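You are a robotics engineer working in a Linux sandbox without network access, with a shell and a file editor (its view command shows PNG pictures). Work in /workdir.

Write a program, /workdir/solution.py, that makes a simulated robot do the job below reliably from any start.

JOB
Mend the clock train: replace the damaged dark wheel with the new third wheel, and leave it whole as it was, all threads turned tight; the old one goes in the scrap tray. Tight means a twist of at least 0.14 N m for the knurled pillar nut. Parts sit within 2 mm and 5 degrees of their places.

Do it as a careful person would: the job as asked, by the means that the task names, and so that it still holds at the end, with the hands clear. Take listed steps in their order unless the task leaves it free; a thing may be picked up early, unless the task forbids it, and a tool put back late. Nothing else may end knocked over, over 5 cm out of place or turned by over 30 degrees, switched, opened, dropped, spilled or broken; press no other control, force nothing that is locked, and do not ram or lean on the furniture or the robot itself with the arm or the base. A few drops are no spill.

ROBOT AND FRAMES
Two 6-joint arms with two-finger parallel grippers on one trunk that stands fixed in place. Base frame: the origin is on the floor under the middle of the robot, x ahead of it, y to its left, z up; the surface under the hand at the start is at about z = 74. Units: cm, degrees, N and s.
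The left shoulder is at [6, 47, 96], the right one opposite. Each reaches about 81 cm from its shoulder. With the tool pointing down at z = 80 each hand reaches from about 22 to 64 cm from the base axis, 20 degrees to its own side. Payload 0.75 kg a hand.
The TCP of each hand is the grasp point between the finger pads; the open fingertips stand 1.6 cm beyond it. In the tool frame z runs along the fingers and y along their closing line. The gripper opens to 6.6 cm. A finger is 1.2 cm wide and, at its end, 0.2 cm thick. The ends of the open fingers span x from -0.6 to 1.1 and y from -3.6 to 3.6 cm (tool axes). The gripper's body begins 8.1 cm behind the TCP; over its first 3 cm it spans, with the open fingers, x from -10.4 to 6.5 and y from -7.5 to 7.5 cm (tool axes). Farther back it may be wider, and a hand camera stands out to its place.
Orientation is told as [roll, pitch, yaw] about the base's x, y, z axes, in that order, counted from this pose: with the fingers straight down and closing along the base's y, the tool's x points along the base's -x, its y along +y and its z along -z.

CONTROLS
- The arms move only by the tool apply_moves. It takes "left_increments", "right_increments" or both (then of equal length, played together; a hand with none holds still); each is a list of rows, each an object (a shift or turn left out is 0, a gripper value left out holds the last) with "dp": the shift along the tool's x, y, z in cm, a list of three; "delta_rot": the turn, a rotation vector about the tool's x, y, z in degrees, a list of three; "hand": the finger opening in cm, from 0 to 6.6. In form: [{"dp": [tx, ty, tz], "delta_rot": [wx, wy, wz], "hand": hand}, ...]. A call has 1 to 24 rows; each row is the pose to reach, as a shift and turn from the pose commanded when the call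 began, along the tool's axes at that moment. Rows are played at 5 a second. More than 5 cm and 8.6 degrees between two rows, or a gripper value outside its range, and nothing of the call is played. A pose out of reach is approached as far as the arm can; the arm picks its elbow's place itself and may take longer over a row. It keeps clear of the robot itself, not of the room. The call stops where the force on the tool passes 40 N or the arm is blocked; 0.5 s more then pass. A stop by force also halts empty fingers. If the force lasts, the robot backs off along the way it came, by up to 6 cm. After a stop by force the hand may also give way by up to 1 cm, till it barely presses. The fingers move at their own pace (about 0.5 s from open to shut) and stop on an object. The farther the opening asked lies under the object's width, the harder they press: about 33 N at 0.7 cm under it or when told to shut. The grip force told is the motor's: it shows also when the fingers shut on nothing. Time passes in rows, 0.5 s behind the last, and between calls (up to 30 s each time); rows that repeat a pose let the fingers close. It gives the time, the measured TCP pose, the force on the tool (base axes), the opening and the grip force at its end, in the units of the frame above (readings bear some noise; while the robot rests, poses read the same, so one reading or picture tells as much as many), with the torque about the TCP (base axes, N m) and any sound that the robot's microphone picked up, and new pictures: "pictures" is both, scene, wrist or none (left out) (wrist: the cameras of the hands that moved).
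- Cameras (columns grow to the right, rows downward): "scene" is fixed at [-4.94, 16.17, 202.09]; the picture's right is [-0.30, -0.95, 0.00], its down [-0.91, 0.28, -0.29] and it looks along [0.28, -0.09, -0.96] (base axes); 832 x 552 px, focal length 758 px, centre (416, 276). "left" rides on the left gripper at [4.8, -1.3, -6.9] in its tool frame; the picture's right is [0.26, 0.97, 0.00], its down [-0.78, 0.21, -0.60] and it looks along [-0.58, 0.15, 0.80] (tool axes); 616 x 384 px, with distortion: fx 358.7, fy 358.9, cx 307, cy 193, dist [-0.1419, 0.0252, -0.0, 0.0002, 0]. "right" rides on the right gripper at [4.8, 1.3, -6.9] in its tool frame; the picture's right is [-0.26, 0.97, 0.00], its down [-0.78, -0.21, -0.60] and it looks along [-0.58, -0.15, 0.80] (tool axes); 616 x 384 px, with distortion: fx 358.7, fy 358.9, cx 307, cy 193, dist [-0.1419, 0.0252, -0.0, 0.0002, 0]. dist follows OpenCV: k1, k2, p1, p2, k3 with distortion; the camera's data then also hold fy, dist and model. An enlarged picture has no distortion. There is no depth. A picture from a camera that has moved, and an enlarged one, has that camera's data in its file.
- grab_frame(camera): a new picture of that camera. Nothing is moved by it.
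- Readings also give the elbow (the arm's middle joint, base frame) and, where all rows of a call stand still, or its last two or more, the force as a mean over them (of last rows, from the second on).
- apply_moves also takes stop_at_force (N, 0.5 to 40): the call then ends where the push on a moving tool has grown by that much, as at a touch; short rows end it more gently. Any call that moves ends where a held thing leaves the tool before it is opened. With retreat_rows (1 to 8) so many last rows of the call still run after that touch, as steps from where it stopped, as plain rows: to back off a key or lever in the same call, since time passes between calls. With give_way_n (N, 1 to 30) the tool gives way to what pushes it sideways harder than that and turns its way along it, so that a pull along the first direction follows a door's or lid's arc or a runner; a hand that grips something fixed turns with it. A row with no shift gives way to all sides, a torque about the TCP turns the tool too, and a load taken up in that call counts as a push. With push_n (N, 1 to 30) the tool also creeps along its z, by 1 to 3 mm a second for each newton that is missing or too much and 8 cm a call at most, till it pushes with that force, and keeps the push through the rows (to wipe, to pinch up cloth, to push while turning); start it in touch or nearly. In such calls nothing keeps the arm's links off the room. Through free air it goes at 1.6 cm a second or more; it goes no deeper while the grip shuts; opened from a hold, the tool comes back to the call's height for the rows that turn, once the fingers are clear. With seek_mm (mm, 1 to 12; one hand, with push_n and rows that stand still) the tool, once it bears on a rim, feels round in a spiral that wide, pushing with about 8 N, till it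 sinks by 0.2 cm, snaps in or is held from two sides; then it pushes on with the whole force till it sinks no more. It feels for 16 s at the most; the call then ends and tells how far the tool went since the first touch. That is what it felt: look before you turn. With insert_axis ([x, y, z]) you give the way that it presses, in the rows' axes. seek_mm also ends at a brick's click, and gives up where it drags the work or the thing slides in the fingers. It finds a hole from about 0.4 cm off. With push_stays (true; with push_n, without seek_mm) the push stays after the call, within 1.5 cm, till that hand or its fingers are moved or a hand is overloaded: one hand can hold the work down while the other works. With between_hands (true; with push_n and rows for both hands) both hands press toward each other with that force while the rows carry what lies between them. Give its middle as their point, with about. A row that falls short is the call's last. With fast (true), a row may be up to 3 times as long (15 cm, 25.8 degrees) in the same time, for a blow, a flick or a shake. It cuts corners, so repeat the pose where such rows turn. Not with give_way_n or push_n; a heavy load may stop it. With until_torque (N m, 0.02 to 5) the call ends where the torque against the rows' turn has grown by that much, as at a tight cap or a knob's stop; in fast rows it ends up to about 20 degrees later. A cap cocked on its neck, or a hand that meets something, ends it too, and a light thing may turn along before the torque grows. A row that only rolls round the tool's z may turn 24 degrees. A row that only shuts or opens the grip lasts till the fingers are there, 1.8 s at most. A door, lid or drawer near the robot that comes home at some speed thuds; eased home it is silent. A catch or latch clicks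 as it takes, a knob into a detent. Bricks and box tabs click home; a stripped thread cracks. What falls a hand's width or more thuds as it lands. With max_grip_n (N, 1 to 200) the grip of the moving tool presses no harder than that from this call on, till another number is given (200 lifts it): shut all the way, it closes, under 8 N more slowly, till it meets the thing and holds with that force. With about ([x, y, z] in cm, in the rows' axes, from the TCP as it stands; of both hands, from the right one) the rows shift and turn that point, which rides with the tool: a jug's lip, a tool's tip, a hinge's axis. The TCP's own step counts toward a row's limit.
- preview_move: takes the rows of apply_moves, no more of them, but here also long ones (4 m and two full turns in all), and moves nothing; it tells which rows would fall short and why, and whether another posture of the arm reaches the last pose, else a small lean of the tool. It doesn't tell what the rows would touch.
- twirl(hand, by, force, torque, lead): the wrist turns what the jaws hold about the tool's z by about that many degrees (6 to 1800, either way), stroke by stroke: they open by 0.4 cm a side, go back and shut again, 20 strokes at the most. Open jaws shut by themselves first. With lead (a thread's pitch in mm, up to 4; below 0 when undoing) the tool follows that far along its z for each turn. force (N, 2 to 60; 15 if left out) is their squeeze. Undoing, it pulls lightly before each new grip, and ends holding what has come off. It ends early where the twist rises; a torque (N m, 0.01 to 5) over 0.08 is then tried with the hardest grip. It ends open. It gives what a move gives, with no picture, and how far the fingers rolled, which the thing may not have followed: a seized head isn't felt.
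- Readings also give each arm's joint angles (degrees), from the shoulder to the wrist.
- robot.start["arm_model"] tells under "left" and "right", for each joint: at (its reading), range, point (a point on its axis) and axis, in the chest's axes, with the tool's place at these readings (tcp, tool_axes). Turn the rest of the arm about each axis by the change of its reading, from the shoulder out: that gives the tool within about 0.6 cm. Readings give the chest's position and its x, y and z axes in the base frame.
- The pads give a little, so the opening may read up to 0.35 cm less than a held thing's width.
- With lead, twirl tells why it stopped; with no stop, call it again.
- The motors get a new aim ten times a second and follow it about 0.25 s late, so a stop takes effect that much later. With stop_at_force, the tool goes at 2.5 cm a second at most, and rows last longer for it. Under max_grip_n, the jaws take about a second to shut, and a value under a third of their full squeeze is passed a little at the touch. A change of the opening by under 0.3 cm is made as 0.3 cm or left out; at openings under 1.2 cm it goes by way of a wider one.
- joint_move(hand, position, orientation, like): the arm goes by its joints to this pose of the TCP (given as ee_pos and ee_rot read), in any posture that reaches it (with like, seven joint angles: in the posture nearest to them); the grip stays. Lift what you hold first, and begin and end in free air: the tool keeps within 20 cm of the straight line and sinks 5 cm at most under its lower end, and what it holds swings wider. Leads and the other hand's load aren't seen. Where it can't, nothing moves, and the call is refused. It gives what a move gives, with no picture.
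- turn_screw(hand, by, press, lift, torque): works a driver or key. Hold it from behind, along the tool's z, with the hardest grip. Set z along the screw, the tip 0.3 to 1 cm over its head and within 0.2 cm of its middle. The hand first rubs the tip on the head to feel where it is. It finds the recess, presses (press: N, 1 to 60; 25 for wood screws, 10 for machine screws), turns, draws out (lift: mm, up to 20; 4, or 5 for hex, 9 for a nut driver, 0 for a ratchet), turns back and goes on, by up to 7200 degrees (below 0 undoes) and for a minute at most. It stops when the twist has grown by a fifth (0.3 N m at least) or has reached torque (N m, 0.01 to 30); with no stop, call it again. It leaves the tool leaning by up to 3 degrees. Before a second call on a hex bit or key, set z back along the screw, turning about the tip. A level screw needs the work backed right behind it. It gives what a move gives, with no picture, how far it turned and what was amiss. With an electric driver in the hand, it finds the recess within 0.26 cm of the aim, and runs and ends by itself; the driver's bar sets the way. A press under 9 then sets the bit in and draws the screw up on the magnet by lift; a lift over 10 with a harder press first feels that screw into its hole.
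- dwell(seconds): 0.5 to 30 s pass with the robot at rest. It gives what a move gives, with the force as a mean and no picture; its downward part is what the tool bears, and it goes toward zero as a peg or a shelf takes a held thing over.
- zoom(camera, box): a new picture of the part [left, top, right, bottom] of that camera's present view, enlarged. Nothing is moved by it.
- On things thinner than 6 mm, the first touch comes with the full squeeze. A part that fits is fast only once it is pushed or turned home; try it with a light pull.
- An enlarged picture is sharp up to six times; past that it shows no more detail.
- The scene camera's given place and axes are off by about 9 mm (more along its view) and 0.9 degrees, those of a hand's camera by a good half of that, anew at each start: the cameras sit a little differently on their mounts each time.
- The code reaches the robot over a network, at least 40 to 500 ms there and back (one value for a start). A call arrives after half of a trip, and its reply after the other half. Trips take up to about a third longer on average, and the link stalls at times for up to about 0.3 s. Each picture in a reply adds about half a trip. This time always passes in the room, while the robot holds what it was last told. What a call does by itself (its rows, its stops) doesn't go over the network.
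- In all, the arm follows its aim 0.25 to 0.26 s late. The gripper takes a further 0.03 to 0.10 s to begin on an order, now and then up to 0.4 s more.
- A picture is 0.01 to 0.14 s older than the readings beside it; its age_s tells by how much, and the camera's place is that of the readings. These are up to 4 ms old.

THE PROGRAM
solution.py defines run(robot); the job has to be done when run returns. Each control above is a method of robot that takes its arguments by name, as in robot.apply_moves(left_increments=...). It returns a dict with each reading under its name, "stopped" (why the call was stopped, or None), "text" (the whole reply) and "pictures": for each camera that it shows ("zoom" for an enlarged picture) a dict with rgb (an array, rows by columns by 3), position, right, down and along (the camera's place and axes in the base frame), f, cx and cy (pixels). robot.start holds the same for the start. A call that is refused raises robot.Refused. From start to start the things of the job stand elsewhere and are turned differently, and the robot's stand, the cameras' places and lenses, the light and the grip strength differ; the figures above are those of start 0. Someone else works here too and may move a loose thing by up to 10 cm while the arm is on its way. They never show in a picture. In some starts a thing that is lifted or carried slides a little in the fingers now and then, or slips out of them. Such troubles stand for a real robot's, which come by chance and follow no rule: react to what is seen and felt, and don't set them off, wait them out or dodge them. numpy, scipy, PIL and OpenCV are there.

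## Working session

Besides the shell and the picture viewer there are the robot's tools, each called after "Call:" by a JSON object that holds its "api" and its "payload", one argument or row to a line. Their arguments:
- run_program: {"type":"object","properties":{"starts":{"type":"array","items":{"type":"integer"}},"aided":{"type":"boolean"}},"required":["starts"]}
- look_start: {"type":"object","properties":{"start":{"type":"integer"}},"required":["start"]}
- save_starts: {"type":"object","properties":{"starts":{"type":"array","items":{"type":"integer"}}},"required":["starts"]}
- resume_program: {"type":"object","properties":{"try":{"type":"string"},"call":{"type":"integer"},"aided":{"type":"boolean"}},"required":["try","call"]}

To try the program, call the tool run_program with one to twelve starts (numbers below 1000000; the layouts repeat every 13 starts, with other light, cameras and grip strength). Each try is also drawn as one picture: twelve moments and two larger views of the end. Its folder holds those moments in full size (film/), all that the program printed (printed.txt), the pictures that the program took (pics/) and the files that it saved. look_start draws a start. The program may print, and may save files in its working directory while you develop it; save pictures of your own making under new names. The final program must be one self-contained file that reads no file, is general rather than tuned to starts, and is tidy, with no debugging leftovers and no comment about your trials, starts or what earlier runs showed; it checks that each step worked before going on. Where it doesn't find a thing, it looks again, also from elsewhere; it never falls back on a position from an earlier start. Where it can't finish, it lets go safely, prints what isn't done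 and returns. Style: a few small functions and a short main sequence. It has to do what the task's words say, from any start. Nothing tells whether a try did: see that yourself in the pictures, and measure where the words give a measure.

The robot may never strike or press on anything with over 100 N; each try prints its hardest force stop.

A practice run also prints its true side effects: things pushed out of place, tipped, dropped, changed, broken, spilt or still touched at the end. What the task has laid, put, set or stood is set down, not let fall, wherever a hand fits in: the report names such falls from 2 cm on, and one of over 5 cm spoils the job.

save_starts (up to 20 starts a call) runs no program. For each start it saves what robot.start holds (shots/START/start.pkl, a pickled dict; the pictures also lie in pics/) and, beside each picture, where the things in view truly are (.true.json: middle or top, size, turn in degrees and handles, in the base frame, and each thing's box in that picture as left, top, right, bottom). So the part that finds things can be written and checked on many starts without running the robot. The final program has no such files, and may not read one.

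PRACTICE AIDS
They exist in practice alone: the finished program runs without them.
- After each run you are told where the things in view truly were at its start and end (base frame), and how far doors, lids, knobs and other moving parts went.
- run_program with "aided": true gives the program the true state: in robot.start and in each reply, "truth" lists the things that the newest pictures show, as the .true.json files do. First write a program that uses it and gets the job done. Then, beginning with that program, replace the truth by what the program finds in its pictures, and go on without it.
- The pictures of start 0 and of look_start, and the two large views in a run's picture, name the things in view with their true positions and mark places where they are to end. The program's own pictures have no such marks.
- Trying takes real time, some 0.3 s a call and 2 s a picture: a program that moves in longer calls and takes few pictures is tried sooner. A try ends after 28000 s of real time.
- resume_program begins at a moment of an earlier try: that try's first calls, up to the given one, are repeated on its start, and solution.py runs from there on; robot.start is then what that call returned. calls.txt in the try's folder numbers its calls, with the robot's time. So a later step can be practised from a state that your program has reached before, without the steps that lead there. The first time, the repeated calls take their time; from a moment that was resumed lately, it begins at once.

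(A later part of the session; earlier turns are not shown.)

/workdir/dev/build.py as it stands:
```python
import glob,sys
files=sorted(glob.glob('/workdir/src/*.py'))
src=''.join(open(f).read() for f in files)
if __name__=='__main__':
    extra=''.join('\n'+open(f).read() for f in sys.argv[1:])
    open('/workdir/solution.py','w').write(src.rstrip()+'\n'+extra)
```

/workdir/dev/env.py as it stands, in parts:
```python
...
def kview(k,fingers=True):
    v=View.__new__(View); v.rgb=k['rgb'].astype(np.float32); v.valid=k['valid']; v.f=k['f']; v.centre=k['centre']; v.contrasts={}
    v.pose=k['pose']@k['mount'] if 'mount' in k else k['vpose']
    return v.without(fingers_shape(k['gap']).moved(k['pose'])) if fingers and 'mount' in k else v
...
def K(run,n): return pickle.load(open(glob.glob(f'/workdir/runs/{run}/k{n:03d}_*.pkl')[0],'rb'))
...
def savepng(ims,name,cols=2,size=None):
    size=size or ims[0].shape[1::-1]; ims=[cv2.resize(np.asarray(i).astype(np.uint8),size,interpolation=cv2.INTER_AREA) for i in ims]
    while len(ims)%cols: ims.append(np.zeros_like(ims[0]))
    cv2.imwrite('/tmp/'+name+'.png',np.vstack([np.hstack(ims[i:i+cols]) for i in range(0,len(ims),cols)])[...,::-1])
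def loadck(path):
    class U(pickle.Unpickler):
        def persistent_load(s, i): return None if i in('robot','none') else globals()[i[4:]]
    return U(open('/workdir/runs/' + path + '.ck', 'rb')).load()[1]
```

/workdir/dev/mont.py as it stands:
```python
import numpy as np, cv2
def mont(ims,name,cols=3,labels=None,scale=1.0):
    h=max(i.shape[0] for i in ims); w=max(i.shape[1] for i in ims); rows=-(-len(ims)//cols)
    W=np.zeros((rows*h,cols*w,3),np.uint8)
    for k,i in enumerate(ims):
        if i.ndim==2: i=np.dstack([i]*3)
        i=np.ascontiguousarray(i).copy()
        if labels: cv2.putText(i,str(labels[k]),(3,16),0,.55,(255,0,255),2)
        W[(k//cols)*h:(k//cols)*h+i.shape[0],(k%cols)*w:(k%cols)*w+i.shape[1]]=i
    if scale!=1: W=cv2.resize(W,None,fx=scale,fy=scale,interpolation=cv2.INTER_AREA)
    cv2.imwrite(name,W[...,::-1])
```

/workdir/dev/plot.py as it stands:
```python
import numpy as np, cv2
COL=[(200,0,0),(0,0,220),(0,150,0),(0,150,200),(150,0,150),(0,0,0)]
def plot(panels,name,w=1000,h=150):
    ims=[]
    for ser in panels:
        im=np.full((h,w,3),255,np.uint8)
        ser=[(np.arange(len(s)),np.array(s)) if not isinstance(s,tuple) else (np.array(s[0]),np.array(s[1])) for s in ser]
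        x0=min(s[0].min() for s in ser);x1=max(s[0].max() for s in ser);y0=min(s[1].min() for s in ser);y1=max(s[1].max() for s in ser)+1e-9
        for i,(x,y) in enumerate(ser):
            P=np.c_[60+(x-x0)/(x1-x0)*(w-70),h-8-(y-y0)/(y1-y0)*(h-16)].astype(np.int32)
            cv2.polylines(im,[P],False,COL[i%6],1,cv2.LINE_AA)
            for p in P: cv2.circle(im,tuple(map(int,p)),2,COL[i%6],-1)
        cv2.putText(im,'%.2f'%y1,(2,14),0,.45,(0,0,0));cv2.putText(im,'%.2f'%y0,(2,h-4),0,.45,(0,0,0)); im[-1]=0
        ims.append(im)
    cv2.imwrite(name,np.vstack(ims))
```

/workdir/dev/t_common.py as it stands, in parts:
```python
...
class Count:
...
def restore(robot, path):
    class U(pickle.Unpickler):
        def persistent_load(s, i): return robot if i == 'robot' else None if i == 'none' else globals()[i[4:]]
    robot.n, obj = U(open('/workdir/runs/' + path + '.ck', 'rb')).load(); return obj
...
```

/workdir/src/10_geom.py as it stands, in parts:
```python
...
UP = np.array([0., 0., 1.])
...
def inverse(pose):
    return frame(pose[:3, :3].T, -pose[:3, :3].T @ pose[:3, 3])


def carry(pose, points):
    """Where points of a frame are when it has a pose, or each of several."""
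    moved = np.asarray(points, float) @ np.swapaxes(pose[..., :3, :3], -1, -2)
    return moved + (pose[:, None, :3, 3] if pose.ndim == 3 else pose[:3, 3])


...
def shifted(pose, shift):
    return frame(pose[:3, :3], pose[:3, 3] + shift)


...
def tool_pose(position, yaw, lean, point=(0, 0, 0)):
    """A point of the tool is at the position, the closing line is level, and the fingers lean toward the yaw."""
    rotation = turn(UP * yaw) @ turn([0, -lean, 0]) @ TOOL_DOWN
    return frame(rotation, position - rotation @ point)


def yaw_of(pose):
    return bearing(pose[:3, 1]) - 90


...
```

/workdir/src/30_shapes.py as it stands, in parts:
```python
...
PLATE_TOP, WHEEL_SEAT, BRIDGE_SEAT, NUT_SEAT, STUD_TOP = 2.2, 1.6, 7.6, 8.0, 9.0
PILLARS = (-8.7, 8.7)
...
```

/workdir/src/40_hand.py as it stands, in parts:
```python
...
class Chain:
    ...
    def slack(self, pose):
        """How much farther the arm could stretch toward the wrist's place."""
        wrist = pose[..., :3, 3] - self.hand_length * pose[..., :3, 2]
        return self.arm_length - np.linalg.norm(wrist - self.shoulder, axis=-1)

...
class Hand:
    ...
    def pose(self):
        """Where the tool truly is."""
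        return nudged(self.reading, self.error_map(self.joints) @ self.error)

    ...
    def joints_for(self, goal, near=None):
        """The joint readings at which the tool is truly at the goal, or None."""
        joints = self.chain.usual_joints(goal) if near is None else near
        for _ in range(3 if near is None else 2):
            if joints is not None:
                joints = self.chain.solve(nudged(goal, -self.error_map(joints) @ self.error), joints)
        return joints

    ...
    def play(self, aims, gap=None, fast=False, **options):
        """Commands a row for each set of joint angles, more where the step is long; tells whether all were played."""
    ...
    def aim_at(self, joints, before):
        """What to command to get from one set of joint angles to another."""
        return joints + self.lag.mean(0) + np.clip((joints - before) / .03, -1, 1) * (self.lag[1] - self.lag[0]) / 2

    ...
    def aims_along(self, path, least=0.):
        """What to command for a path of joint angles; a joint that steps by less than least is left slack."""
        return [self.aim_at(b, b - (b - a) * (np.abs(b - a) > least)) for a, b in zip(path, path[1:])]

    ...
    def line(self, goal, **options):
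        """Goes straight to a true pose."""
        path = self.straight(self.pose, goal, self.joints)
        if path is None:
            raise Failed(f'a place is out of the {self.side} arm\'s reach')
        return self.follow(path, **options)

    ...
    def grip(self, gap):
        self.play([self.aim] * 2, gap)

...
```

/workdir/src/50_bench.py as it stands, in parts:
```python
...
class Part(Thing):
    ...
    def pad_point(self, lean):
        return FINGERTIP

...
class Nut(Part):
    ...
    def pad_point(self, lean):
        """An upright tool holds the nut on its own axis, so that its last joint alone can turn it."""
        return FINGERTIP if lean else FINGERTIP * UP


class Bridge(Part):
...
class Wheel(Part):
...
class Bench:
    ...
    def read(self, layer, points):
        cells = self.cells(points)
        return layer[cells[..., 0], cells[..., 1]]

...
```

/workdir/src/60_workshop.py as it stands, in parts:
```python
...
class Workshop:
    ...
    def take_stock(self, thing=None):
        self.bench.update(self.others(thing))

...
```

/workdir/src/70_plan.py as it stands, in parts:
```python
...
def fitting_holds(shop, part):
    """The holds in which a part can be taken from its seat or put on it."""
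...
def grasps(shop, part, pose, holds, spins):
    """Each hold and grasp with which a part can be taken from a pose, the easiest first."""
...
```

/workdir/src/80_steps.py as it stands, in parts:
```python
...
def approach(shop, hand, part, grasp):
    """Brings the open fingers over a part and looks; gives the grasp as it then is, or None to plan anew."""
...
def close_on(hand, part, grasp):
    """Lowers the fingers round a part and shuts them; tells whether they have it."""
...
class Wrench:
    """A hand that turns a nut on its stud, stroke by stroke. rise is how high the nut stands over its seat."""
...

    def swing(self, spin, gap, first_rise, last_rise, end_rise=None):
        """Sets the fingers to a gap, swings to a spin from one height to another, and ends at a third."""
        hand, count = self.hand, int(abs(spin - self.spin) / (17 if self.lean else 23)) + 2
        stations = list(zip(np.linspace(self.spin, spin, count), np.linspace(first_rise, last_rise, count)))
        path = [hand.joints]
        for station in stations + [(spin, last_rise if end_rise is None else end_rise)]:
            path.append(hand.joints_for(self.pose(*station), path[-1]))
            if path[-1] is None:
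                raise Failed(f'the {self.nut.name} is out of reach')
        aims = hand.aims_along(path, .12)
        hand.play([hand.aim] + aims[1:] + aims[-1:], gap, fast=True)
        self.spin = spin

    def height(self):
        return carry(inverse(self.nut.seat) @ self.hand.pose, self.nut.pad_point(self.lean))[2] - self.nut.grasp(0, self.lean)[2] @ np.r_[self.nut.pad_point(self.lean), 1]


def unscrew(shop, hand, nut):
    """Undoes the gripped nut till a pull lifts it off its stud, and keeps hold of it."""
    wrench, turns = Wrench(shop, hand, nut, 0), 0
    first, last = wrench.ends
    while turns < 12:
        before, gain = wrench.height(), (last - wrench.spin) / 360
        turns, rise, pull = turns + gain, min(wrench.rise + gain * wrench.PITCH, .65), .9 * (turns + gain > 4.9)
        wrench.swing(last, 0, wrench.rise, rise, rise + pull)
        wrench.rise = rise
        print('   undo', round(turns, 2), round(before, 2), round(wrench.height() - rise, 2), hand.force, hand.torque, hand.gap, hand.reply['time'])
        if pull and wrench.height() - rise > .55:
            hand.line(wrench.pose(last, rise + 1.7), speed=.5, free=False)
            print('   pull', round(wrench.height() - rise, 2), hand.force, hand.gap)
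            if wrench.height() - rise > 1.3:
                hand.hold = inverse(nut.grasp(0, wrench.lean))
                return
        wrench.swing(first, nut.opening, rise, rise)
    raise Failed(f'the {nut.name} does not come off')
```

```bash
cd /workdir && cat dev/t6.py dev/t5.py && tail -n 60 runs/016_start7/printed.txt | cut -c1-220
```

```text
def swing(h, p, lean, y0, y1, P, step, rise=0):
    n = int(np.ceil(abs(y1 - y0) / step)); path = [h.joints]
    for k in range(n + 1):
        path.append(h.joints_for(at_tip(p + UP * rise * k / n, y0 + (y1 - y0) * k / n, lean, P), path[-1]))
    return path[1:]
def aims_of(h, path): return [h.aim_at(b, b - (b - a) * (np.abs(b - a) > .12)) for a, b in zip(path, path[1:])]
def log(h, tag, p, P): print(tag, h.reply['time'], carry(h.pose, P) - p, 'gap', h.gap, h.squeeze, 'F', h.force, 'T', h.torque, 'lag', h.aim - h.joints, h.reply['stopped'] or '', extra(h))
def fit_nut(h, M, x, xy, lean, half, step, n, light, dyaw=0):
    P = np.array([0, 0, 1.6]) if lean == 0 else np.array([.25, 0, 1.25]); up = .45 if lean == 0 else .9
    q = np.r_[xy, 74 + up]; az = bearing(q - h.chain.shoulder); G = at_tip(q, az + dyaw, lean, P)
    h.line(shifted(h.pose, UP * (94 - h.pose[2, 3])))
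    h.follow([h.joints_for(shifted(G, UP * 12))], gap=3.4); h.line(shifted(G, UP * 3)); pic(h, 'nut_above', 'nut'); h.line(G, speed=1); h.settle(G, P, across=.1, tries=4); h.grip(0)
    h.line(shifted(G, UP * 12)); pic(h, 'nut_held', 'nut')
    p = carry(M, [x, 0, 8 + up]); az = bearing(p - h.chain.shoulder); G = at_tip(p, az, lean, P)
    h.follow([h.joints_for(shifted(G, UP * 3))]); look(h, M, {'third', 'escape', 'bridge'})
    path = swing(h, p + UP * 1.6, lean, az, az + half, P, 10); h.follow(path[:1], speed=1); A = aims_of(h, path); h.play(A + A[-1:], fast=True)
    G = at_tip(p, az + half, lean, P); h.settle(shifted(G, UP * 1.4), P, tries=5); log(h, 'above', p, P); pic(h, 'nut_over', 'nut')
    for z in (.9, .6, .3):
        h.line(shifted(G, UP * z), speed=.25, free=False); log(h, 'down %s' % z, p, P)
    pic(h, 'nut_down', 'nut'); rise = .6
    for i in range(n):
        A = aims_of(h, swing(h, p + UP * (rise - (.3 if i == 0 else 0)), lean, az + half, az - half, P, step, -half / 1800))
        h.play([h.aim] * 2 + A + A[-1:], 0 if i == 0 else light, fast=True); log(h, 'turned %d' % i, p, P)
        rise = max(0, rise - half / 1800)
        if i < 2:
            h.line(at_tip(p + UP * (rise + .8), az - half, lean, P), speed=.5, free=False); log(h, '  pull', p, P); pic(h, 'nut_pull', 'nut')
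        path = swing(h, p + UP * rise, lean, az - half, az + half, P, step)
        h.play([path[0] + h.lag.mean(0)], fast=True); A = aims_of(h, path); h.play([h.aim] + A + A[-1:], 3.2, fast=True)
    pic(h, 'nut_run', 'nut'); h.grip(0); log(h, 'full', p, P)
    return p, az, P
def wind(h, p, az, P, lean, angles):
    for a in angles:
        j = h.joints_for(at_tip(p, az - a, lean, P)); h.play([h.aim_at(j, h.joints)] * 2, fast=True); log(h, 'wind %d' % a, p, P)
def probe(h):
    import re
    A = h.chain.forward(h.aim)[0]; out = []
    for z in (75, 80, 86, 92):
        for yaw, lean in ((0, 0), (45, 0), (90, 0), (150, 0), (0, 35), (45, 35), (90, 35), (0, -35), (90, -35), (45, 60)):
            rows = []
            for x in (36, 8):
                s = inverse(A) @ at_tip(np.array([x, -12, z]), yaw, lean); rows.append({'dp': s[:3, 3].tolist(), 'delta_rot': turn_of(s[:3, :3]).tolist()})
            out.append((z, yaw, lean, h.robot.preview_move(**{h.side + '_increments': rows})['text']))
    pickle.dump(out, open('probe.pkl', 'wb'))
def run(robot):
    robot = Count(robot); M, h, g = restore(robot, '009_start5/nut2'); probe(h)
    p, az, P = fit_nut(h, M, 8.7, (29.7, 5.7), 0, 160, 24, 8, 1.9)
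    checkpoint(robot, 'nut_on', (M, h, g, p, az, P))
    wind(h, p, az + 160, P, 0, [2, 4, 6, 8, 11, 14, 18, 24, 32, 45, 60, 80]); pic(h, 'nut_wound', 'nut')
    h.grip(3.4); h.line(shifted(h.pose, UP * 3))
    p, az, P = fit_nut(h, M, -8.7, (22.6, -17.4), 35, 50, 17, 3, 1.9, -85)
    checkpoint(robot, 'nut_lean', (M, h, g, p, az, P))
def pic(h, tag, *names):
    v = h.picture(); keep(tag, h, v, truth=h.robot.last.get('truth')); tr(h, *names); return v
def brief(h, tag, G):
    print(tag, 't', h.reply['time'], 'd', difference(h.pose, G), 'gap', h.gap, 'F', h.force, 'T', h.torque, h.reply['stopped'] or '', [l for l in h.reply['text'].split('\n') if not l.startswith(('left', 'right', 'chest', 'time'))] or '')
def retry(h, G, offs, up, name, P):
    for off in offs:
        Go = shifted(G, np.r_[off, 0])
        h.line(shifted(Go, UP * up), speed=.6); h.settle(shifted(Go, UP * up), P, tries=5); brief(h, 'above %s' % (off,), G)
        h.line(shifted(Go, UP * -.4), speed=.25, free=False); brief(h, '   down', G); pic(h, 'down', name)
        h.line(shifted(h.pose, UP * up), speed=.4, free=False); brief(h, '   up', G)
def run(robot):
    robot = Count(robot); M, h, g = restore(robot, '009_start5/nut2')
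    fitted = {'third', 'escape', 'bridge'}
    G = at_tip(carry(M, [0, 0, 7.2]), 90, 0)
    h.follow([h.joints_for(shifted(G, UP * 6))], gap=3.4); look(h, M, fitted)
    h.line(shifted(G, UP * 2)); look(h, M, fitted)
    h.line(G, speed=1); h.settle(G); brief(h, 'at', G); h.grip(0); brief(h, 'gripped', G); pic(h, 'gripped', 'bridge')
    h.line(shifted(G, UP * 2.2), speed=.3); brief(h, 'lifted', G); pic(h, 'bridge_up', 'bridge', 'wheel', 'barrel')
    checkpoint(robot, 'bridge_up', (M, h, g, G))
    retry(h, G, [(0, 0), (.12, 0), (0, .2), (-.3, 0)], 2, 'bridge', FINGERTIP)
    pic(h, 'bridge_up2', 'bridge', 'wheel', 'barrel')
    h.line(shifted(G, UP * 4)); pic(h, 'bridge_up3', 'bridge')
    Gp = at_tip(carry(M, [-1, -14, .15]), 90, 0)
    h.line(shifted(Gp, UP * 11)); h.line(shifted(Gp, UP * 1.5)); pic(h, 'bridge_low', 'bridge'); h.line(Gp, speed=.3); brief(h, 'parked', Gp); h.grip(3.4)
    h.line(shifted(Gp, UP * 4)); pic(h, 'bridge_parked', 'bridge'); h.line(shifted(Gp, UP * 12)); pic(h, 'bridge_parked2', 'bridge')
    checkpoint(robot, 'bridge_off', (M, h, g))
    fitted = {'third', 'escape'}
    p = carry(M, [5.58, 0, 6.75]); G = at_tip(p, 40, 25)
    h.follow([h.joints_for(shifted(G, UP * 6))], gap=2); look(h, M, fitted)
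    h.line(shifted(G, UP * 2)); look(h, M, fitted)
    h.line(G, speed=1); h.settle(G); brief(h, 'at', G); h.grip(0); brief(h, 'gripped', G); pic(h, 'e_gripped', 'escape')
    h.line(shifted(G, UP * 1.2), speed=.3); brief(h, 'lifted', G); pic(h, 'e_up', 'wheel')
    checkpoint(robot, 'escape_up', (M, h, g, G))
    retry(h, G, [(0, 0), (.1, 0), (-.2, 0), (0, -.3)], 1.0, 'escape', inverse(G)[:3, :3] @ carry(M, [5.58, 0, 1.6]) + inverse(G)[:3, 3])
    pic(h, 'e_up2', 'wheel')
   undo 5.81 0.86 0.25 [ -4.    0.1 -14.7] [ 0.14 -0.21 -0.11] 2.05 150.0
   undo 6.15 0.85 1.29 [-4.3 -2.  -1.7] [-0.03 -0.04 -0.04] 2.02 156.2
   pull 1.5 [-7.  -4.  -0.3] 2.02
  sight k7 r t 160.5 False [-0. -0.  0. -0. -0.  0.] sup 0.80 n 32 sd [0.09 0.15 0.15]
  gauge False [-0.08  0.01  0.09 -0.05 -4.58  0.03] sup 0.20 n 12 tilt 1.3 [('knurle', [53.6, -7.6, 86.8], -84.0, 2), ('knurle', [41.6, -19.9, 82.7], -135.0, 0)]
  sight k8 r t 165.5 True [-0.25 -0.28  0.21  0.69  0.8  -0.25] sup 0.90 n 189 sd [0.15 0.14 0.04]
  gauge True [-0.09  0.02  0.25  0.   10.55 -0.02] sup 0.66 n 43 tilt 1.3 [('knurle', [41.0, -9.0, 78.5], -151.0, 1), ('knurle', [41.6, -19.9, 82.7], -135.0, 0)]
  sink True t 170.9 [-0.    0.03  0.27] gap 2.02 30.3 F [-3.1 -3.   4.2] T [-0.09  0.07  0.  ] lag [ 0.06  0.07 -1.02 -0.29 -0.35  0.36]
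CHECKPOINT out0 call 68 t 174.5
== pillar nut
  sight k9 r t 179.0 True [ 0.17  0.03 -0.17 -0.04 -0.33  0.3 ] sup 0.86 n 339 sd [0.04 0.05 0.03]
 close pillar nut True t 184.7 [-0.03  0.    0.09] gap 2.08 29.9 F [1.7 2.  0. ] T [ 0.01  0.09 -0.02] lag [ 0.02 -1.07 -0.52 -0.08  0.02  0.25]
   undo 0.46 0.09 0.07 [-2.3 -0.6  3.5] [-0.1  -0.04 -0.06] 2.05 187.8
   undo 1.35 0.13 0.07 [-1.   0.1 -3.9] [ 0.14 -0.01 -0.05] 2.08 196.7
   undo 2.24 0.23 0.07 [-0.3  0.   1.4] [ 0.07  0.06 -0.08] 2.08 205.5
   undo 3.13 0.31 0.07 [-2.  -0.5 -0.2] [ 0.12 -0.08 -0.05] 2.02 214.8
   undo 4.01 0.38 0.07 [0.1 1.2 0. ] [ 0.14 -0.06 -0.08] 2.08 223.5
   undo 4.9 0.49 0.12 [  4.3   4.5 -18.1] [ 0.07 -0.12 -0.02] 2.05 232.3
   undo 5.79 1.03 0.52 [  3.7   3.6 -17.8] [ 0.11 -0.2  -0.1 ] 2.02 241.2
   undo 6.68 1.1 0.92 [-0.3  0.  -2.4] [ 0.    0.07 -0.02] 2.05 250.0
   pull 1.65 [ 0.9  0.  -3.2] 2.05
  sight k10 r t 254.5 True [ 0.15  0.06  0.03 -0.28 -0.09 -0.1 ] sup 0.76 n 275 sd [0.03 0.03 0.04]
  gauge True [-0.18  0.05  0.33  0.09 -8.73 -0.14] sup 0.88 n 64 tilt 1.3 [('knurle', [41.2, -8.7, 74.7], -152.0, 0), ('knurle', [41.2, -20.3, 87.5], 84.0, 1)]
  sight k11 r t 262.5 True [-0.12 -0.23 -0.21  0.39  0.3   0.07] sup 1.00 n 93 sd [0.15 0.15 0.11]
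  gauge True [-0.03 -0.    0.03 -0.1  -1.4  -0.03] sup 0.81 n 60 tilt 1.5 [('knurle', [41.2, -8.7, 74.7], -152.0, 0), ('knurle', [52.5, -21.2, 78.4], -81.0, 2)]
  sink True t 270.2 [ 0.03 -0.03 -0.16] gap 2.05 30.0 F [-5.5 -4.3  6.2] T [-0.01  0.11 -0.04] lag [-0.02  0.34 -1.34  0.15 -0.03 -0.26]
CHECKPOINT out1 call 103 t 273.4
== train bridge
  sight k12 r t 276.0 True [ 0.01 -0.01  0.13 -0.19 -0.38 -0.07] sup 0.75 n 347 sd [0.02 0.02 0.02]
 close train bridge True t 283.5 [0.02 0.1  0.01] gap 1.97 30.3 F [-0.6  0.2 -0.2] T [ 0.08 -0.1   0.02] lag [-0.06 -0.91 -0.81 -0.11  0.14  0.14]
  sight k13 r t 286.7 True [-0.    0.01  0.02  0.    0.01  0.04] sup 1.00 n 141 sd [0.09 0.08 0.03]
  gauge True [ 0.03  0.01  0.01  0.02 11.16  0.33] sup 0.68 n 116 tilt 11.7 [('train ', [47.6, -13.9, 85.2], -135.0, 11)]
  sight k14 r t 290.0 True [-0.01 -0.    0.04 -0.11  0.3   0.21] sup 0.77 n 156 sd [0.03 0.04 0.06]
  gauge True [-0.05 -0.03  0.09  0.33 -0.64 -0.29] sup 0.95 n 161 tilt 0.6 [('train ', [34.8, -13.4, 78.0], -120.0, 0)]
  sink True t 295.1 [0.04 0.01 0.12] gap 1.97 29.9 F [-3.5 -5.4  9.5] T [-0.12  0.08  0.  ] lag [ 0.41 -0.01 -1.   -0.35 -0.31  0.67]
CHECKPOINT out2 call 121 t 298.3
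== escape wheel
  sight k15 r t 301.2 True [ 0.02  0.   -0.2   0.01 -0.07 -0.26] sup 0.99 n 206 sd [0.09 0.1  0.04]
 close escape wheel True t 307.0 [ 0.01 -0.15 -0.01] gap 0.51 29.9 F [ 0.2 -0.7  0.2] T [ 0.02 -0.02  0.01] lag [ 0.02 -0.97 -0.71  0.95 -0.19 -0.75]
  sight k16 r t 311.0 True [-0.03  0.01  0.03 -0.01 -0.    0.01] sup 0.97 n 146 sd [0.11 0.11 0.07]
  gauge False [-0.13 -0.01  0.02 -0.09  2.41  0.11] sup 0.38 n 53 tilt 0.5 [('escape', [43.7, -17.9, 87.1], -135.0, 0)]
  sight k17 r t 319.4 True [ 0.04  0.09  0.17  0.05 -1.03 -0.02] sup 0.93 n 239 sd [0.04 0.04 0.08]
  gauge True [-0.15 -0.03  0.04 -0.45  2.41  0.35] sup 0.63 n 87 tilt 73.3 [('escape', [49.8, -26.7, 79.3], 55.0, 70)]
  sink True t 328.6 [ 0.47  0.16 -0.27] gap 0.49 29.9 F [-1.7 -1.5  9.8] T [ 0.02  0.06 -0.03] lag [ 0.17  0.31 -0.22 -0.62 -0.35  0.56]
CHECKPOINT out3 call 141 t 331.6
== damaged dark wheel
  sight k18 r t 339.1 True [ 0.02 -0.04 -0.11  0.11  0.57  0.04] sup 1.00 n 200 sd [0.07 0.1  0.05]
 close damaged dark wheel True t 343.8 [ 0.06  0.04 -0.01] gap 0.51 30.1 F [ 0.4 -0.8  3.2] T [-0.08  0.05 -0.01] lag [ 0.43 -0.11 -0.11 -0.69 -0.52  1.02]
  sight k19 r t 347.7 True [ 0.    0.03  0.03  0.06 -0.07  0.04] sup 1.00 n 148 sd [0.1  0.11 0.07]
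  gauge True [-0.04  0.01 -0.19  0.04  0.61  0.07] sup 0.63 n 105 tilt 0.7 [('damage', [45.6, -15.8, 86.8], -135.0, 0)]
  sight k20 r t 353.1 True [ 0.03  0.1   0.08  0.06 -0.14  0.18] sup 0.57 n 106 sd [0.07 0.07 0.12]
  gauge True [ 0.12 -0.01  0.27 -0.13  9.06  0.08] sup 0.54 n 97 tilt 57.9 [('damage', [36.7, -27.2, 79.8], -154.0, 58)]
  sink True t 357.9 [ 0.08 -0.17  0.08] gap 0.51 29.8 F [ 0.6 -1.1  9.9] T [-0.03  0.08  0.09] lag [ 0.46  0.13 -0.25  0.3  -0.54  0.21]
CHECKPOINT out4 call 157 t 360.9
  sight k21 r t 370.2 True [ 0.08 -0.14  0.16 -0.29  0.08 -0.14] sup 0.99 n 130 sd [0.14 0.13 0.08]
  spot k22 new third wheel True [45.02 -1.96 76.04] az -179 tilt 61 sup 0.85 n 153 cpu 0.3
 close new third wheel True t 376.1 [-0.   -0.03 -0.02] gap 0.49 29.2 F [-1.1 -0.5 -0.2] T [ 0.06  0.   -0.02] lag [ 0.05 -0.96 -0.6  -0.42 -0.16  0.07]
  sight k23 r t 379.5 True [-0.02  0.02  0.06  0.01  0.07  0.01] sup 0.98 n 131 sd [0.12 0.12 0.07]
  gauge True [ 0.17  0.   -0.25  0.17 10.15  0.04] sup 0.88 n 156 tilt 60.5 [('third ', [42.4, -2.5, 79.4], -127.0, 60)]
CHECKPOINT new_held call 167 t 379.5
```

```bash
cd /workdir && python3 - <<'E'
import re
p='src/40_hand.py'; s=open(p).read()
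s=s.replace('''        """What to command for a path of joint angles; a joint that steps by less than least is left slack."""
        return [self.aim_at(b, b - (b - a) * (np.abs(b - a) > least)) for a, b in zip(path, path[1:])]''','''        """What to command for a path of joint angles; a step smaller than least does not turn a joint round."""
        return [self.aim_at(b, np.where(np.abs(b - a) > least, a, path[0])) for a, b in zip(path, path[1:])]''')
open(p,'w').write(s)
p='src/80_steps.py'; s=open(p).read()
i=s.index('    def height(self):'); j=s.index('def unscrew')
s=s[:i]+'''    def height(self):
        """How far the pads stand over where they hold a seated nut."""
        return carry(self.hand.pose - self.pose(0, 0), self.nut.pad_point(self.lean))[2]


'''+s[j:]
s=s.replace("hand.play([hand.aim] + aims[1:] + aims[-1:], gap, fast=True)","hand.play([hand.aim] + aims[1:] + aims[-1:], gap, fast=True, **options)").replace("last_rise, end_rise=None):","last_rise, end_rise=None, **options):")
open(p,'w').write(s)
E
cat > dev/t10.py <<'E'
def yawof(h, nut):
    h.robot.grab_frame(camera=h.side)
    t = [t for t in h.robot.truth if 'nut' in t['name'] and 'centre' in t and np.linalg.norm(np.array(t['centre'][:2]) - nut.seat[:2, 3]) < 2]
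    return (t[0]['yaw'], t[0]['centre'][2]) if t else None
def step(wr, d, n, gap=None, pic=False, **o):
    h = wr.hand; out = []
    for k in range(n):
        wr.spin += d; j = h.joints_for(wr.pose(wr.spin, 0), h.joints)
        h.play([h.aim_at(j, h.joints)], gap, **o); out.append(round(h.torque[2], 2))
    print('   step', d, out, 'sq', h.squeeze, 'gap', h.gap, 'F', h.force, 'T', h.torque, 'spin %.1f %.1f' % (wr.spin, yaw_of(inverse(wr.nut.seat) @ h.pose)), yawof(h, wr.nut) if pic else '')
def trial(w, nut, gaps):
    holds = fitting_holds(w, nut); w.take_stock(nut); hold, grasp = next(grasps(w, nut, nut.seat, holds, nut.spins)); h = hold[1]
    approach(w, h, nut, grasp); close_on(h, nut, grasp); wr = Wrench(w, h, nut, 0); print('lean', wr.lean, wr.ends, wr.spin, yawof(h, nut))
    h.part = None; mid = np.mean(wr.ends)
    wr.swing(mid - 30, nut.opening, 0, 0); h.grip(0); print('start', yawof(h, nut))
    step(wr, 2, 8, pic=True); step(wr, 6, 7, pic=True)
    for gap in gaps:
        if gap != gaps[0]: wr.swing(mid + 30, nut.opening, 0, 0)
        else: h.grip(nut.opening)
        h.grip(gap); print('gap', gap, yawof(h, nut)); step(wr, -7, 4, pic=True); step(wr, -7, 4, pic=True); step(wr, -7, 3, pic=True)
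    h.grip(nut.opening); h.line(shifted(h.pose, UP * 4))
def run(robot):
    robot = Count(robot); w, new = restore(robot, '015_start7/found'); m = w.movement
    nuts = [Nut('pillar nut', x, m, (x, 0, NUT_SEAT)) for x in PILLARS]; w.parts = []
    for h in w.hands: h.home = tool_pose(h.chain.shoulder + (38, 0, 13), 0, 0)
    w.parts = [*nuts, Bridge('train bridge', 'bridge', m, (0, 0, BRIDGE_SEAT)), Wheel('escape wheel', 'escape', m), Wheel('damaged dark wheel', 'third', m, 'dark')]
    trial(w, nuts[1], (2.0, 1.9, 1.7, 0))
    trial(w, nuts[0], (2.0, 1.9, 1.7, 0))
E
python3 dev/build.py dev/t_common.py dev/t10.py; python3 - <<'E'
exec(open('/workdir/dev/env.py').read())
w,new=loadck('015_start7/found'); print(w.__dict__.keys(), w.hands[0].__dict__.keys(), w.bench.__dict__.keys(), w.movement.__dict__)
w=loadck('016_start7/out0'); print(w.__dict__.keys(), w.hands[0].__dict__.keys(), w.bench.__dict__.keys())
E
sed -n 14,20p runs/015_start7/calls.txt | cut -c1-150
```

```text
dict_keys(['robot', 'busy', 'parts', 'camera_fix', 'hands', 'movement', 'tray', 'bench']) dict_keys(['robot', 'side', 'chain', 'error', 'error_doubt', 'lag', 'reply', 'reading', 'gap', 'squeeze', 'force', 'torque', 'joints', 'aim', 'last_sight', 'first_view', 'mount', 'home', 'part', 'hold']) dict_keys(['places', 'mat', 'leaflets', 'room', 'known', 'rough']) {'fitted': {'bridge', 'third', 8.7, -8.7, 'escape'}, 'pose': array([[ -0.7 ,   0.71,   0.  ,  50.6 ],
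       [ -0.71,  -0.7 ,   0.  , -13.36],
       [  0.  ,   0.  ,   1.  ,  74.  ],
       [  0.  ,   0.  ,   0.  ,   1.  ]])}
dict_keys(['robot', 'busy', 'parts', 'camera_fix', 'hands', 'movement', 'tray', 'bench']) dict_keys(['robot', 'side', 'chain', 'error', 'error_doubt', 'lag', 'reply', 'reading', 'gap', 'squeeze', 'force', 'torque', 'joints', 'aim', 'last_sight', 'first_view', 'mount', 'home', 'part', 'hold']) dict_keys(['places', 'mat', 'leaflets', 'room', 'known', 'rough'])
14 27.1 s grab_frame
15 27.5 s grab_frame
16 29.2 s zoom
```

```bash
cd /workdir && sed -i 's/nut.seat\[:2, 3\]) < 2\]/nut.seat[:2, 3]) < 6]/' dev/t10.py && python3 dev/build.py dev/t_common.py dev/t10.py
```

```text
(no output)
```

Call:
{"api": "resume_program", "payload": {
  "try": "015_start7",
  "call": 16,
  "aided": true
}}

```text
start 7: the program ran to its end; ended at 233 s after 196 calls; force stops 0; side effects: none; picture: runs/017_start7/film.png
truly, at the start (base frame, cm): spring barrel middle [50.7, -10.8, 78.9], turned -135.0 degrees; centre wheel middle [48.1, -13.5, 78.9], turned -135.0 degrees; third wheel middle [42.4, -2.4, 75.7], turned -130.0 degrees; escape wheel middle [43.8, -17.8, 78.9], turned -135.0 degrees; train bridge middle [47.7, -13.8, 81.8], turned -135.0 degrees; knurled pillar nut middle [53.9, -7.6, 82.7], turned -135.0 degrees; knurled pillar nut middle [41.6, -19.9, 82.7], turned -135.0 degrees; damaged dark wheel middle [45.8, -15.8, 78.9], turned -135.0 degrees; scrap top [36.9, -27.3, 74.4], turned 47.0 degrees; scrap tray middle [36.9, -27.3, 75.2], turned 47.0 degrees; wheel block middle [59.4, 1.4, 75.0], turned -135.0 degrees; leaflet middle [73.2, -25.6, 87.3], turned -136.0 degrees; sweep hand middle [66.5, 23.3, 76.1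], turned -135.0 degrees
truly, at the end (base frame, cm): spring barrel middle [50.7, -10.8, 78.9], turned -135.0 degrees; centre wheel middle [48.1, -13.5, 78.9], turned -135.0 degrees; third wheel middle [42.4, -2.4, 75.7], turned -130.0 degrees; escape wheel middle [43.8, -17.8, 78.9], turned -135.0 degrees; train bridge middle [47.7, -13.8, 81.8], turned -135.0 degrees; knurled pillar nut middle [53.9, -7.6, 82.7], turned -157.0 degrees; knurled pillar nut middle [41.6, -19.9, 82.7], turned -151.0 degrees; damaged dark wheel middle [45.8, -15.8, 78.9], turned -135.0 degrees; wheel block middle [59.4, 1.4, 75.0], turned -135.0 degrees; leaflet middle [73.2, -25.6, 87.3], turned -136.0 degrees; scrap tray middle [36.9, -27.3, 75.2], turned 47.0 degrees; sweep hand middle [66.5, 23.3, 76.1], turned -135.0 degrees; long clock hand middle [70.6, 27.0, 76.0], turned -135.0 degrees; glazed clock bezel middle [85.9, 19.4, 74.7], turned -135.0 degrees; hands board middle [73.3, 29.9, 75.0], turned -135.0 degrees
8), np.float64(-0.12), np.float64(-0.1), np.float64(-0.1), np.float64(-0.05)] sq 30.0 gap 2.05 F [ 3.2  2.9 -0.7] T [ 0.15 -0.06 -0.05] spin 158.9 -201.4 (-123.0, 82.7)
   step 6 [np.float64(-0.02), np.float64(-0.06), np.float64(-0.07), np.float64(-0.03), np.float64(-0.06), np.float64(-0.05), np.float64(-0.05)] sq 29.0 gap 2.05 F [-5.1 -2.2 -0.6] T [-0.07 -0.2  -0.05] spin 200.9 -159.1 (-81.0, 82.7)
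gap 2.0 (-81.0, 82.7)
   step -7 [np.float64(0.06), np.float64(0.04), np.float64(0.03), np.float64(0.1)] sq 6.4 gap 2.11 F [ 5.8  4.8 -3.2] T [0.05 0.04 0.1 ] spin 172.9 -187.1 (-110.0, 82.7)
   step -7 [np.float64(0.06), np.float64(0.05), np.float64(0.11), np.float64(0.12)] sq 7.2 gap 2.13 F [-4.9 -5.4 -0.3] T [ 0.04 -0.01  0.12] spin 144.9 -214.9 (-133.0, 82.7)
   step -7 [np.float64(0.13), np.float64(0.1), np.float64(0.06)] sq 6.1 gap 2.13 F [-5.4 -6.5  1.4] T [0.05 0.02 0.06] spin 123.9 -235.6 (-133.0, 82.7)
gap 1.9 (-133.0, 82.7)
   step -7 [np.float64(0.09), np.float64(0.05), np.float64(0.14), np.float64(0.22)] sq 10.8 gap 2.11 F [5.1 3.4 0. ] T [0.03 0.02 0.22] spin 174.9 -184.6 (-138.0, 82.7)
   step -7 [np.float64(0.12), np.float64(0.12), np.float64(0.08), np.float64(0.04)] sq 11.0 gap 2.08 F [-3.6 -4.1  1. ] T [ 0.14 -0.01  0.04] spin 146.9 -213.1 (-139.0, 82.7)
   step -7 [np.float64(0.13), np.float64(0.12), np.float64(0.12)] sq 12.1 gap 2.13 F [-5.7 -6.1  1.3] T [0.03 0.01 0.12] spin 125.9 -233.8 (-140.0, 82.7)
gap 1.7 (-140.0, 82.7)
   step -7 [np.float64(0.32), np.float64(0.3), np.float64(0.24), np.float64(0.02)] sq 18.0 gap 2.08 F [-6.4 -5.2  9.2] T [-0.08  0.14  0.02] spin 174.9 -184.9 (-147.0, 82.7)
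   step -7 [np.float64(0.08), np.float64(0.21), np.float64(0.14), np.float64(0.13)] sq 18.7 gap 2.11 F [-5.1 -5.   1. ] T [ 0.03 -0.01  0.13] spin 146.9 -212.6 (-147.0, 82.7)
   step -7 [np.float64(0.18), np.float64(0.26), np.float64(0.23)] sq 19.0 gap 2.11 F [-4.4 -6.5  1. ] T [-0.01 -0.01  0.23] spin 125.9 -233.7 (-147.0, 82.7)
gap 0 (-147.0, 82.7)
   step -7 [np.float64(0.16), np.float64(0.41), np.float64(0.45), np.float64(0.46)] sq 30.2 gap 2.05 F [-7.7 -8.4 11.1] T [0.13 0.25 0.46] spin 174.9 -184.3 (-156.0, 82.7)
   step -7 [np.float64(0.34), np.float64(0.4), np.float64(0.13), np.float64(0.24)] sq 30.0 gap 2.05 F [-13.4 -11.9   6.4] T [-0.02  0.06  0.24] spin 146.9 -212.4 (-156.0, 82.7)
   step -7 [np.float64(0.19), np.float64(0.29), np.float64(0.0)] sq 29.6 gap 1.94 F [-14.8 -11.4   6.5] T [-0.02  0.03  0.  ] spin 125.9 -233.5 (-157.0, 82.7)
```

```bash
cd /workdir && sed 's/np.float64(\([^)]*\))/\1/g' runs/017_start7/printed.txt | cut -c1-200 | head -32
```

```text
  sight k1 r t 33.6 True [ 0.18 -0.12 -0.02  0.17  0.06 -0.19] sup 0.85 n 350 sd [0.03 0.04 0.03]
lean 0 (10.261164600046357, 330.26116460004636) 164.96448086041286 (-135.0, 82.7)
start (-135.0, 82.7)
   step 2 [-0.13, -0.14, -0.12, -0.11, -0.1, -0.09, -0.11, -0.05] sq 30.7 gap 2.08 F [-1.  -1.8 -0.5] T [ 0.23 -0.05 -0.05] spin 156.3 -203.9 (-120.0, 82.7)
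   step 6 [-0.05, -0.04, -0.1, -0.12, -0.04, -0.05, -0.09] sq 30.6 gap 2.08 F [ 0.7  1.3 -1.5] T [ 0.07 -0.14 -0.09] spin 198.3 -162.2 (-78.0, 82.7)
gap 2.0 (-78.0, 82.7)
   step -7 [0.07, 0.09, 0.08, 0.06] sq 4.8 gap 2.16 F [-3.4 -1.4  0. ] T [-0.04 -0.04  0.06] spin 170.3 -189.2 (-106.0, 82.7)
   step -7 [0.01, 0.06, 0.14, 0.09] sq 8.2 gap 2.16 F [-3.5 -3.5  0.1] T [ 0.   -0.02  0.09] spin 142.3 -217.5 (-128.0, 82.7)
   step -7 [0.1, 0.1, 0.14] sq 7.0 gap 2.11 F [ 2.2  0.1 -1.6] T [ 0.03 -0.01  0.14] spin 121.3 -238.5 (-132.0, 82.7)
gap 1.9 (-132.0, 82.7)
   step -7 [0.11, 0.07, 0.19, 0.18] sq 11.4 gap 2.11 F [2.1 3.  0. ] T [0.02 0.09 0.18] spin 172.3 -187.5 (-137.0, 82.7)
   step -7 [0.15, 0.11, 0.05, 0.16] sq 10.7 gap 2.11 F [ 2.4  2.4 -1.7] T [0.02 0.01 0.16] spin 144.3 -215.3 (-138.0, 82.7)
   step -7 [0.12, 0.1, 0.12] sq 11.4 gap 2.11 F [-1.9 -3.2  1.1] T [-0.04  0.02  0.12] spin 123.3 -236.3 (-138.0, 82.7)
gap 1.7 (-138.0, 82.7)
   step -7 [0.1, 0.15, 0.08, 0.23] sq 17.9 gap 2.08 F [ 1.   2.4 -2.4] T [0.06 0.   0.23] spin 172.3 -187.2 (-140.0, 82.7)
   step -7 [0.21, 0.21, 0.17, 0.15] sq 17.7 gap 2.08 F [-2.4 -1.3 -0.7] T [0.07 0.   0.15] spin 144.3 -215.3 (-143.0, 82.7)
   step -7 [0.27, 0.17, 0.17] sq 18.6 gap 2.11 F [ 1.7 -0.6  2.3] T [ 0.01 -0.02  0.17] spin 123.3 -236.1 (-144.0, 82.7)
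gap 0 (-144.0, 82.7)
   step -7 [0.36, 0.32, 0.19, 0.14] sq 30.4 gap 2.08 F [ 0.   0.3 -4.1] T [-0.01 -0.03  0.14] spin 172.3 -187.1 (-149.0, 82.7)
   step -7 [0.28, 0.41, 0.42, 0.25] sq 30.2 gap 2.05 F [-8.4 -4.6  8.8] T [0.15 0.   0.25] spin 144.3 -215.0 (-151.0, 82.7)
   step -7 [0.34, 0.21, 0.06] sq 30.0 gap 1.86 F [-11.3  -5.5   8.1] T [ 0.15 -0.03  0.06] spin 123.3 -236.3 (-151.0, 82.7)
  sight k2 r t 132.6 False [-0.02  0.03  0.01  0.02  0.    0.05] sup 0.82 n 27 sd [0.11 0.11 0.15]
lean 23 (112.87778485176992, 232.87778485176992) 180.20824254312893 (-135.0, 82.7)
start (-135.0, 82.7)
   step 2 [-0.16, -0.13, -0.13, -0.08, -0.12, -0.1, -0.1, -0.05] sq 30.0 gap 2.05 F [ 3.2  2.9 -0.7] T [ 0.15 -0.06 -0.05] spin 158.9 -201.4 (-123.0, 82.7)
   step 6 [-0.02, -0.06, -0.07, -0.03, -0.06, -0.05, -0.05] sq 29.0 gap 2.05 F [-5.1 -2.2 -0.6] T [-0.07 -0.2  -0.05] spin 200.9 -159.1 (-81.0, 82.7)
gap 2.0 (-81.0, 82.7)
   step -7 [0.06, 0.04, 0.03, 0.1] sq 6.4 gap 2.11 F [ 5.8  4.8 -3.2] T [0.05 0.04 0.1 ] spin 172.9 -187.1 (-110.0, 82.7)
   step -7 [0.06, 0.05, 0.11, 0.12] sq 7.2 gap 2.13 F [-4.9 -5.4 -0.3] T [ 0.04 -0.01  0.12] spin 144.9 -214.9 (-133.0, 82.7)
   step -7 [0.13, 0.1, 0.06] sq 6.1 gap 2.13 F [-5.4 -6.5  1.4] T [0.05 0.02 0.06] spin 123.9 -235.6 (-133.0, 82.7)
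gap 1.9 (-133.0, 82.7)
   step -7 [0.09, 0.05, 0.14, 0.22] sq 10.8 gap 2.11 F [5.1 3.4 0. ] T [0.03 0.02 0.22] spin 174.9 -184.6 (-138.0, 82.7)
```

```bash
cd /workdir && ls -l --time-style=full-iso runs/017_start7/ runs/017_start7/pics | awk '{print $7, $9}' | cut -c1-8,19- | grep -v json | head -50 | tr '\n' ';'; nproc; uptime; grep -c . runs/017_start7/calls.txt
```

```text
 ; ;00:00:00 calls.txt;09:24:44 film;00:00:00 film.png;08:54:40 k001_look.pkl;09:09:01 k002_look.pkl;09:23:48 pics;09:23:48 printed.txt;08:53:14 solution.py; ; ; ;00:00:00 021_zoom.png;00:00:00 024_right.png;00:00:00 030_right.png;00:00:00 033_right.png;00:00:00 044_right.png;00:00:00 053_right.png;00:00:00 057_right.png;00:00:00 062_right.png;00:00:00 068_right.png;00:00:00 073_right.png;00:00:00 077_right.png;00:00:00 082_right.png;00:00:00 088_right.png;00:00:00 093_right.png;00:00:00 097_right.png;00:00:00 102_right.png;00:00:00 108_right.png;00:00:00 113_right.png;00:00:00 117_right.png;00:00:00 122_right.png;00:00:00 128_right.png;00:00:00 132_right.png;00:00:00 137_right.png;00:00:00 145_right.png;00:00:00 149_right.png;00:00:00 159_right.png;00:00:00 168_right.png;00:00:00 171_right.png;00:00:00 177_right.png;00:00:00 182_right.png;00:00:00 186_right.png;00:00:00 190_right.png;00:00:00 195_right.png;00:00:00 201_right.png;00:00:00 205_right.png;00:00:00 209_right.png;00:00:00 214_right.png;2
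 09:25:14 up  3:19,  0 users,  load average: 0.00, 0.00, 0.00
212
```

```bash
cd /workdir
python3 - <<'E'
exec(open('/workdir/dev/env.py').read())
ims=[]
for n in (7,10,17,23):
    k=K('016_start7',n); v=kview(k,False); ims.append(v.rgb)
savepng(ims,'a')
E
```

```text
(no output)
```

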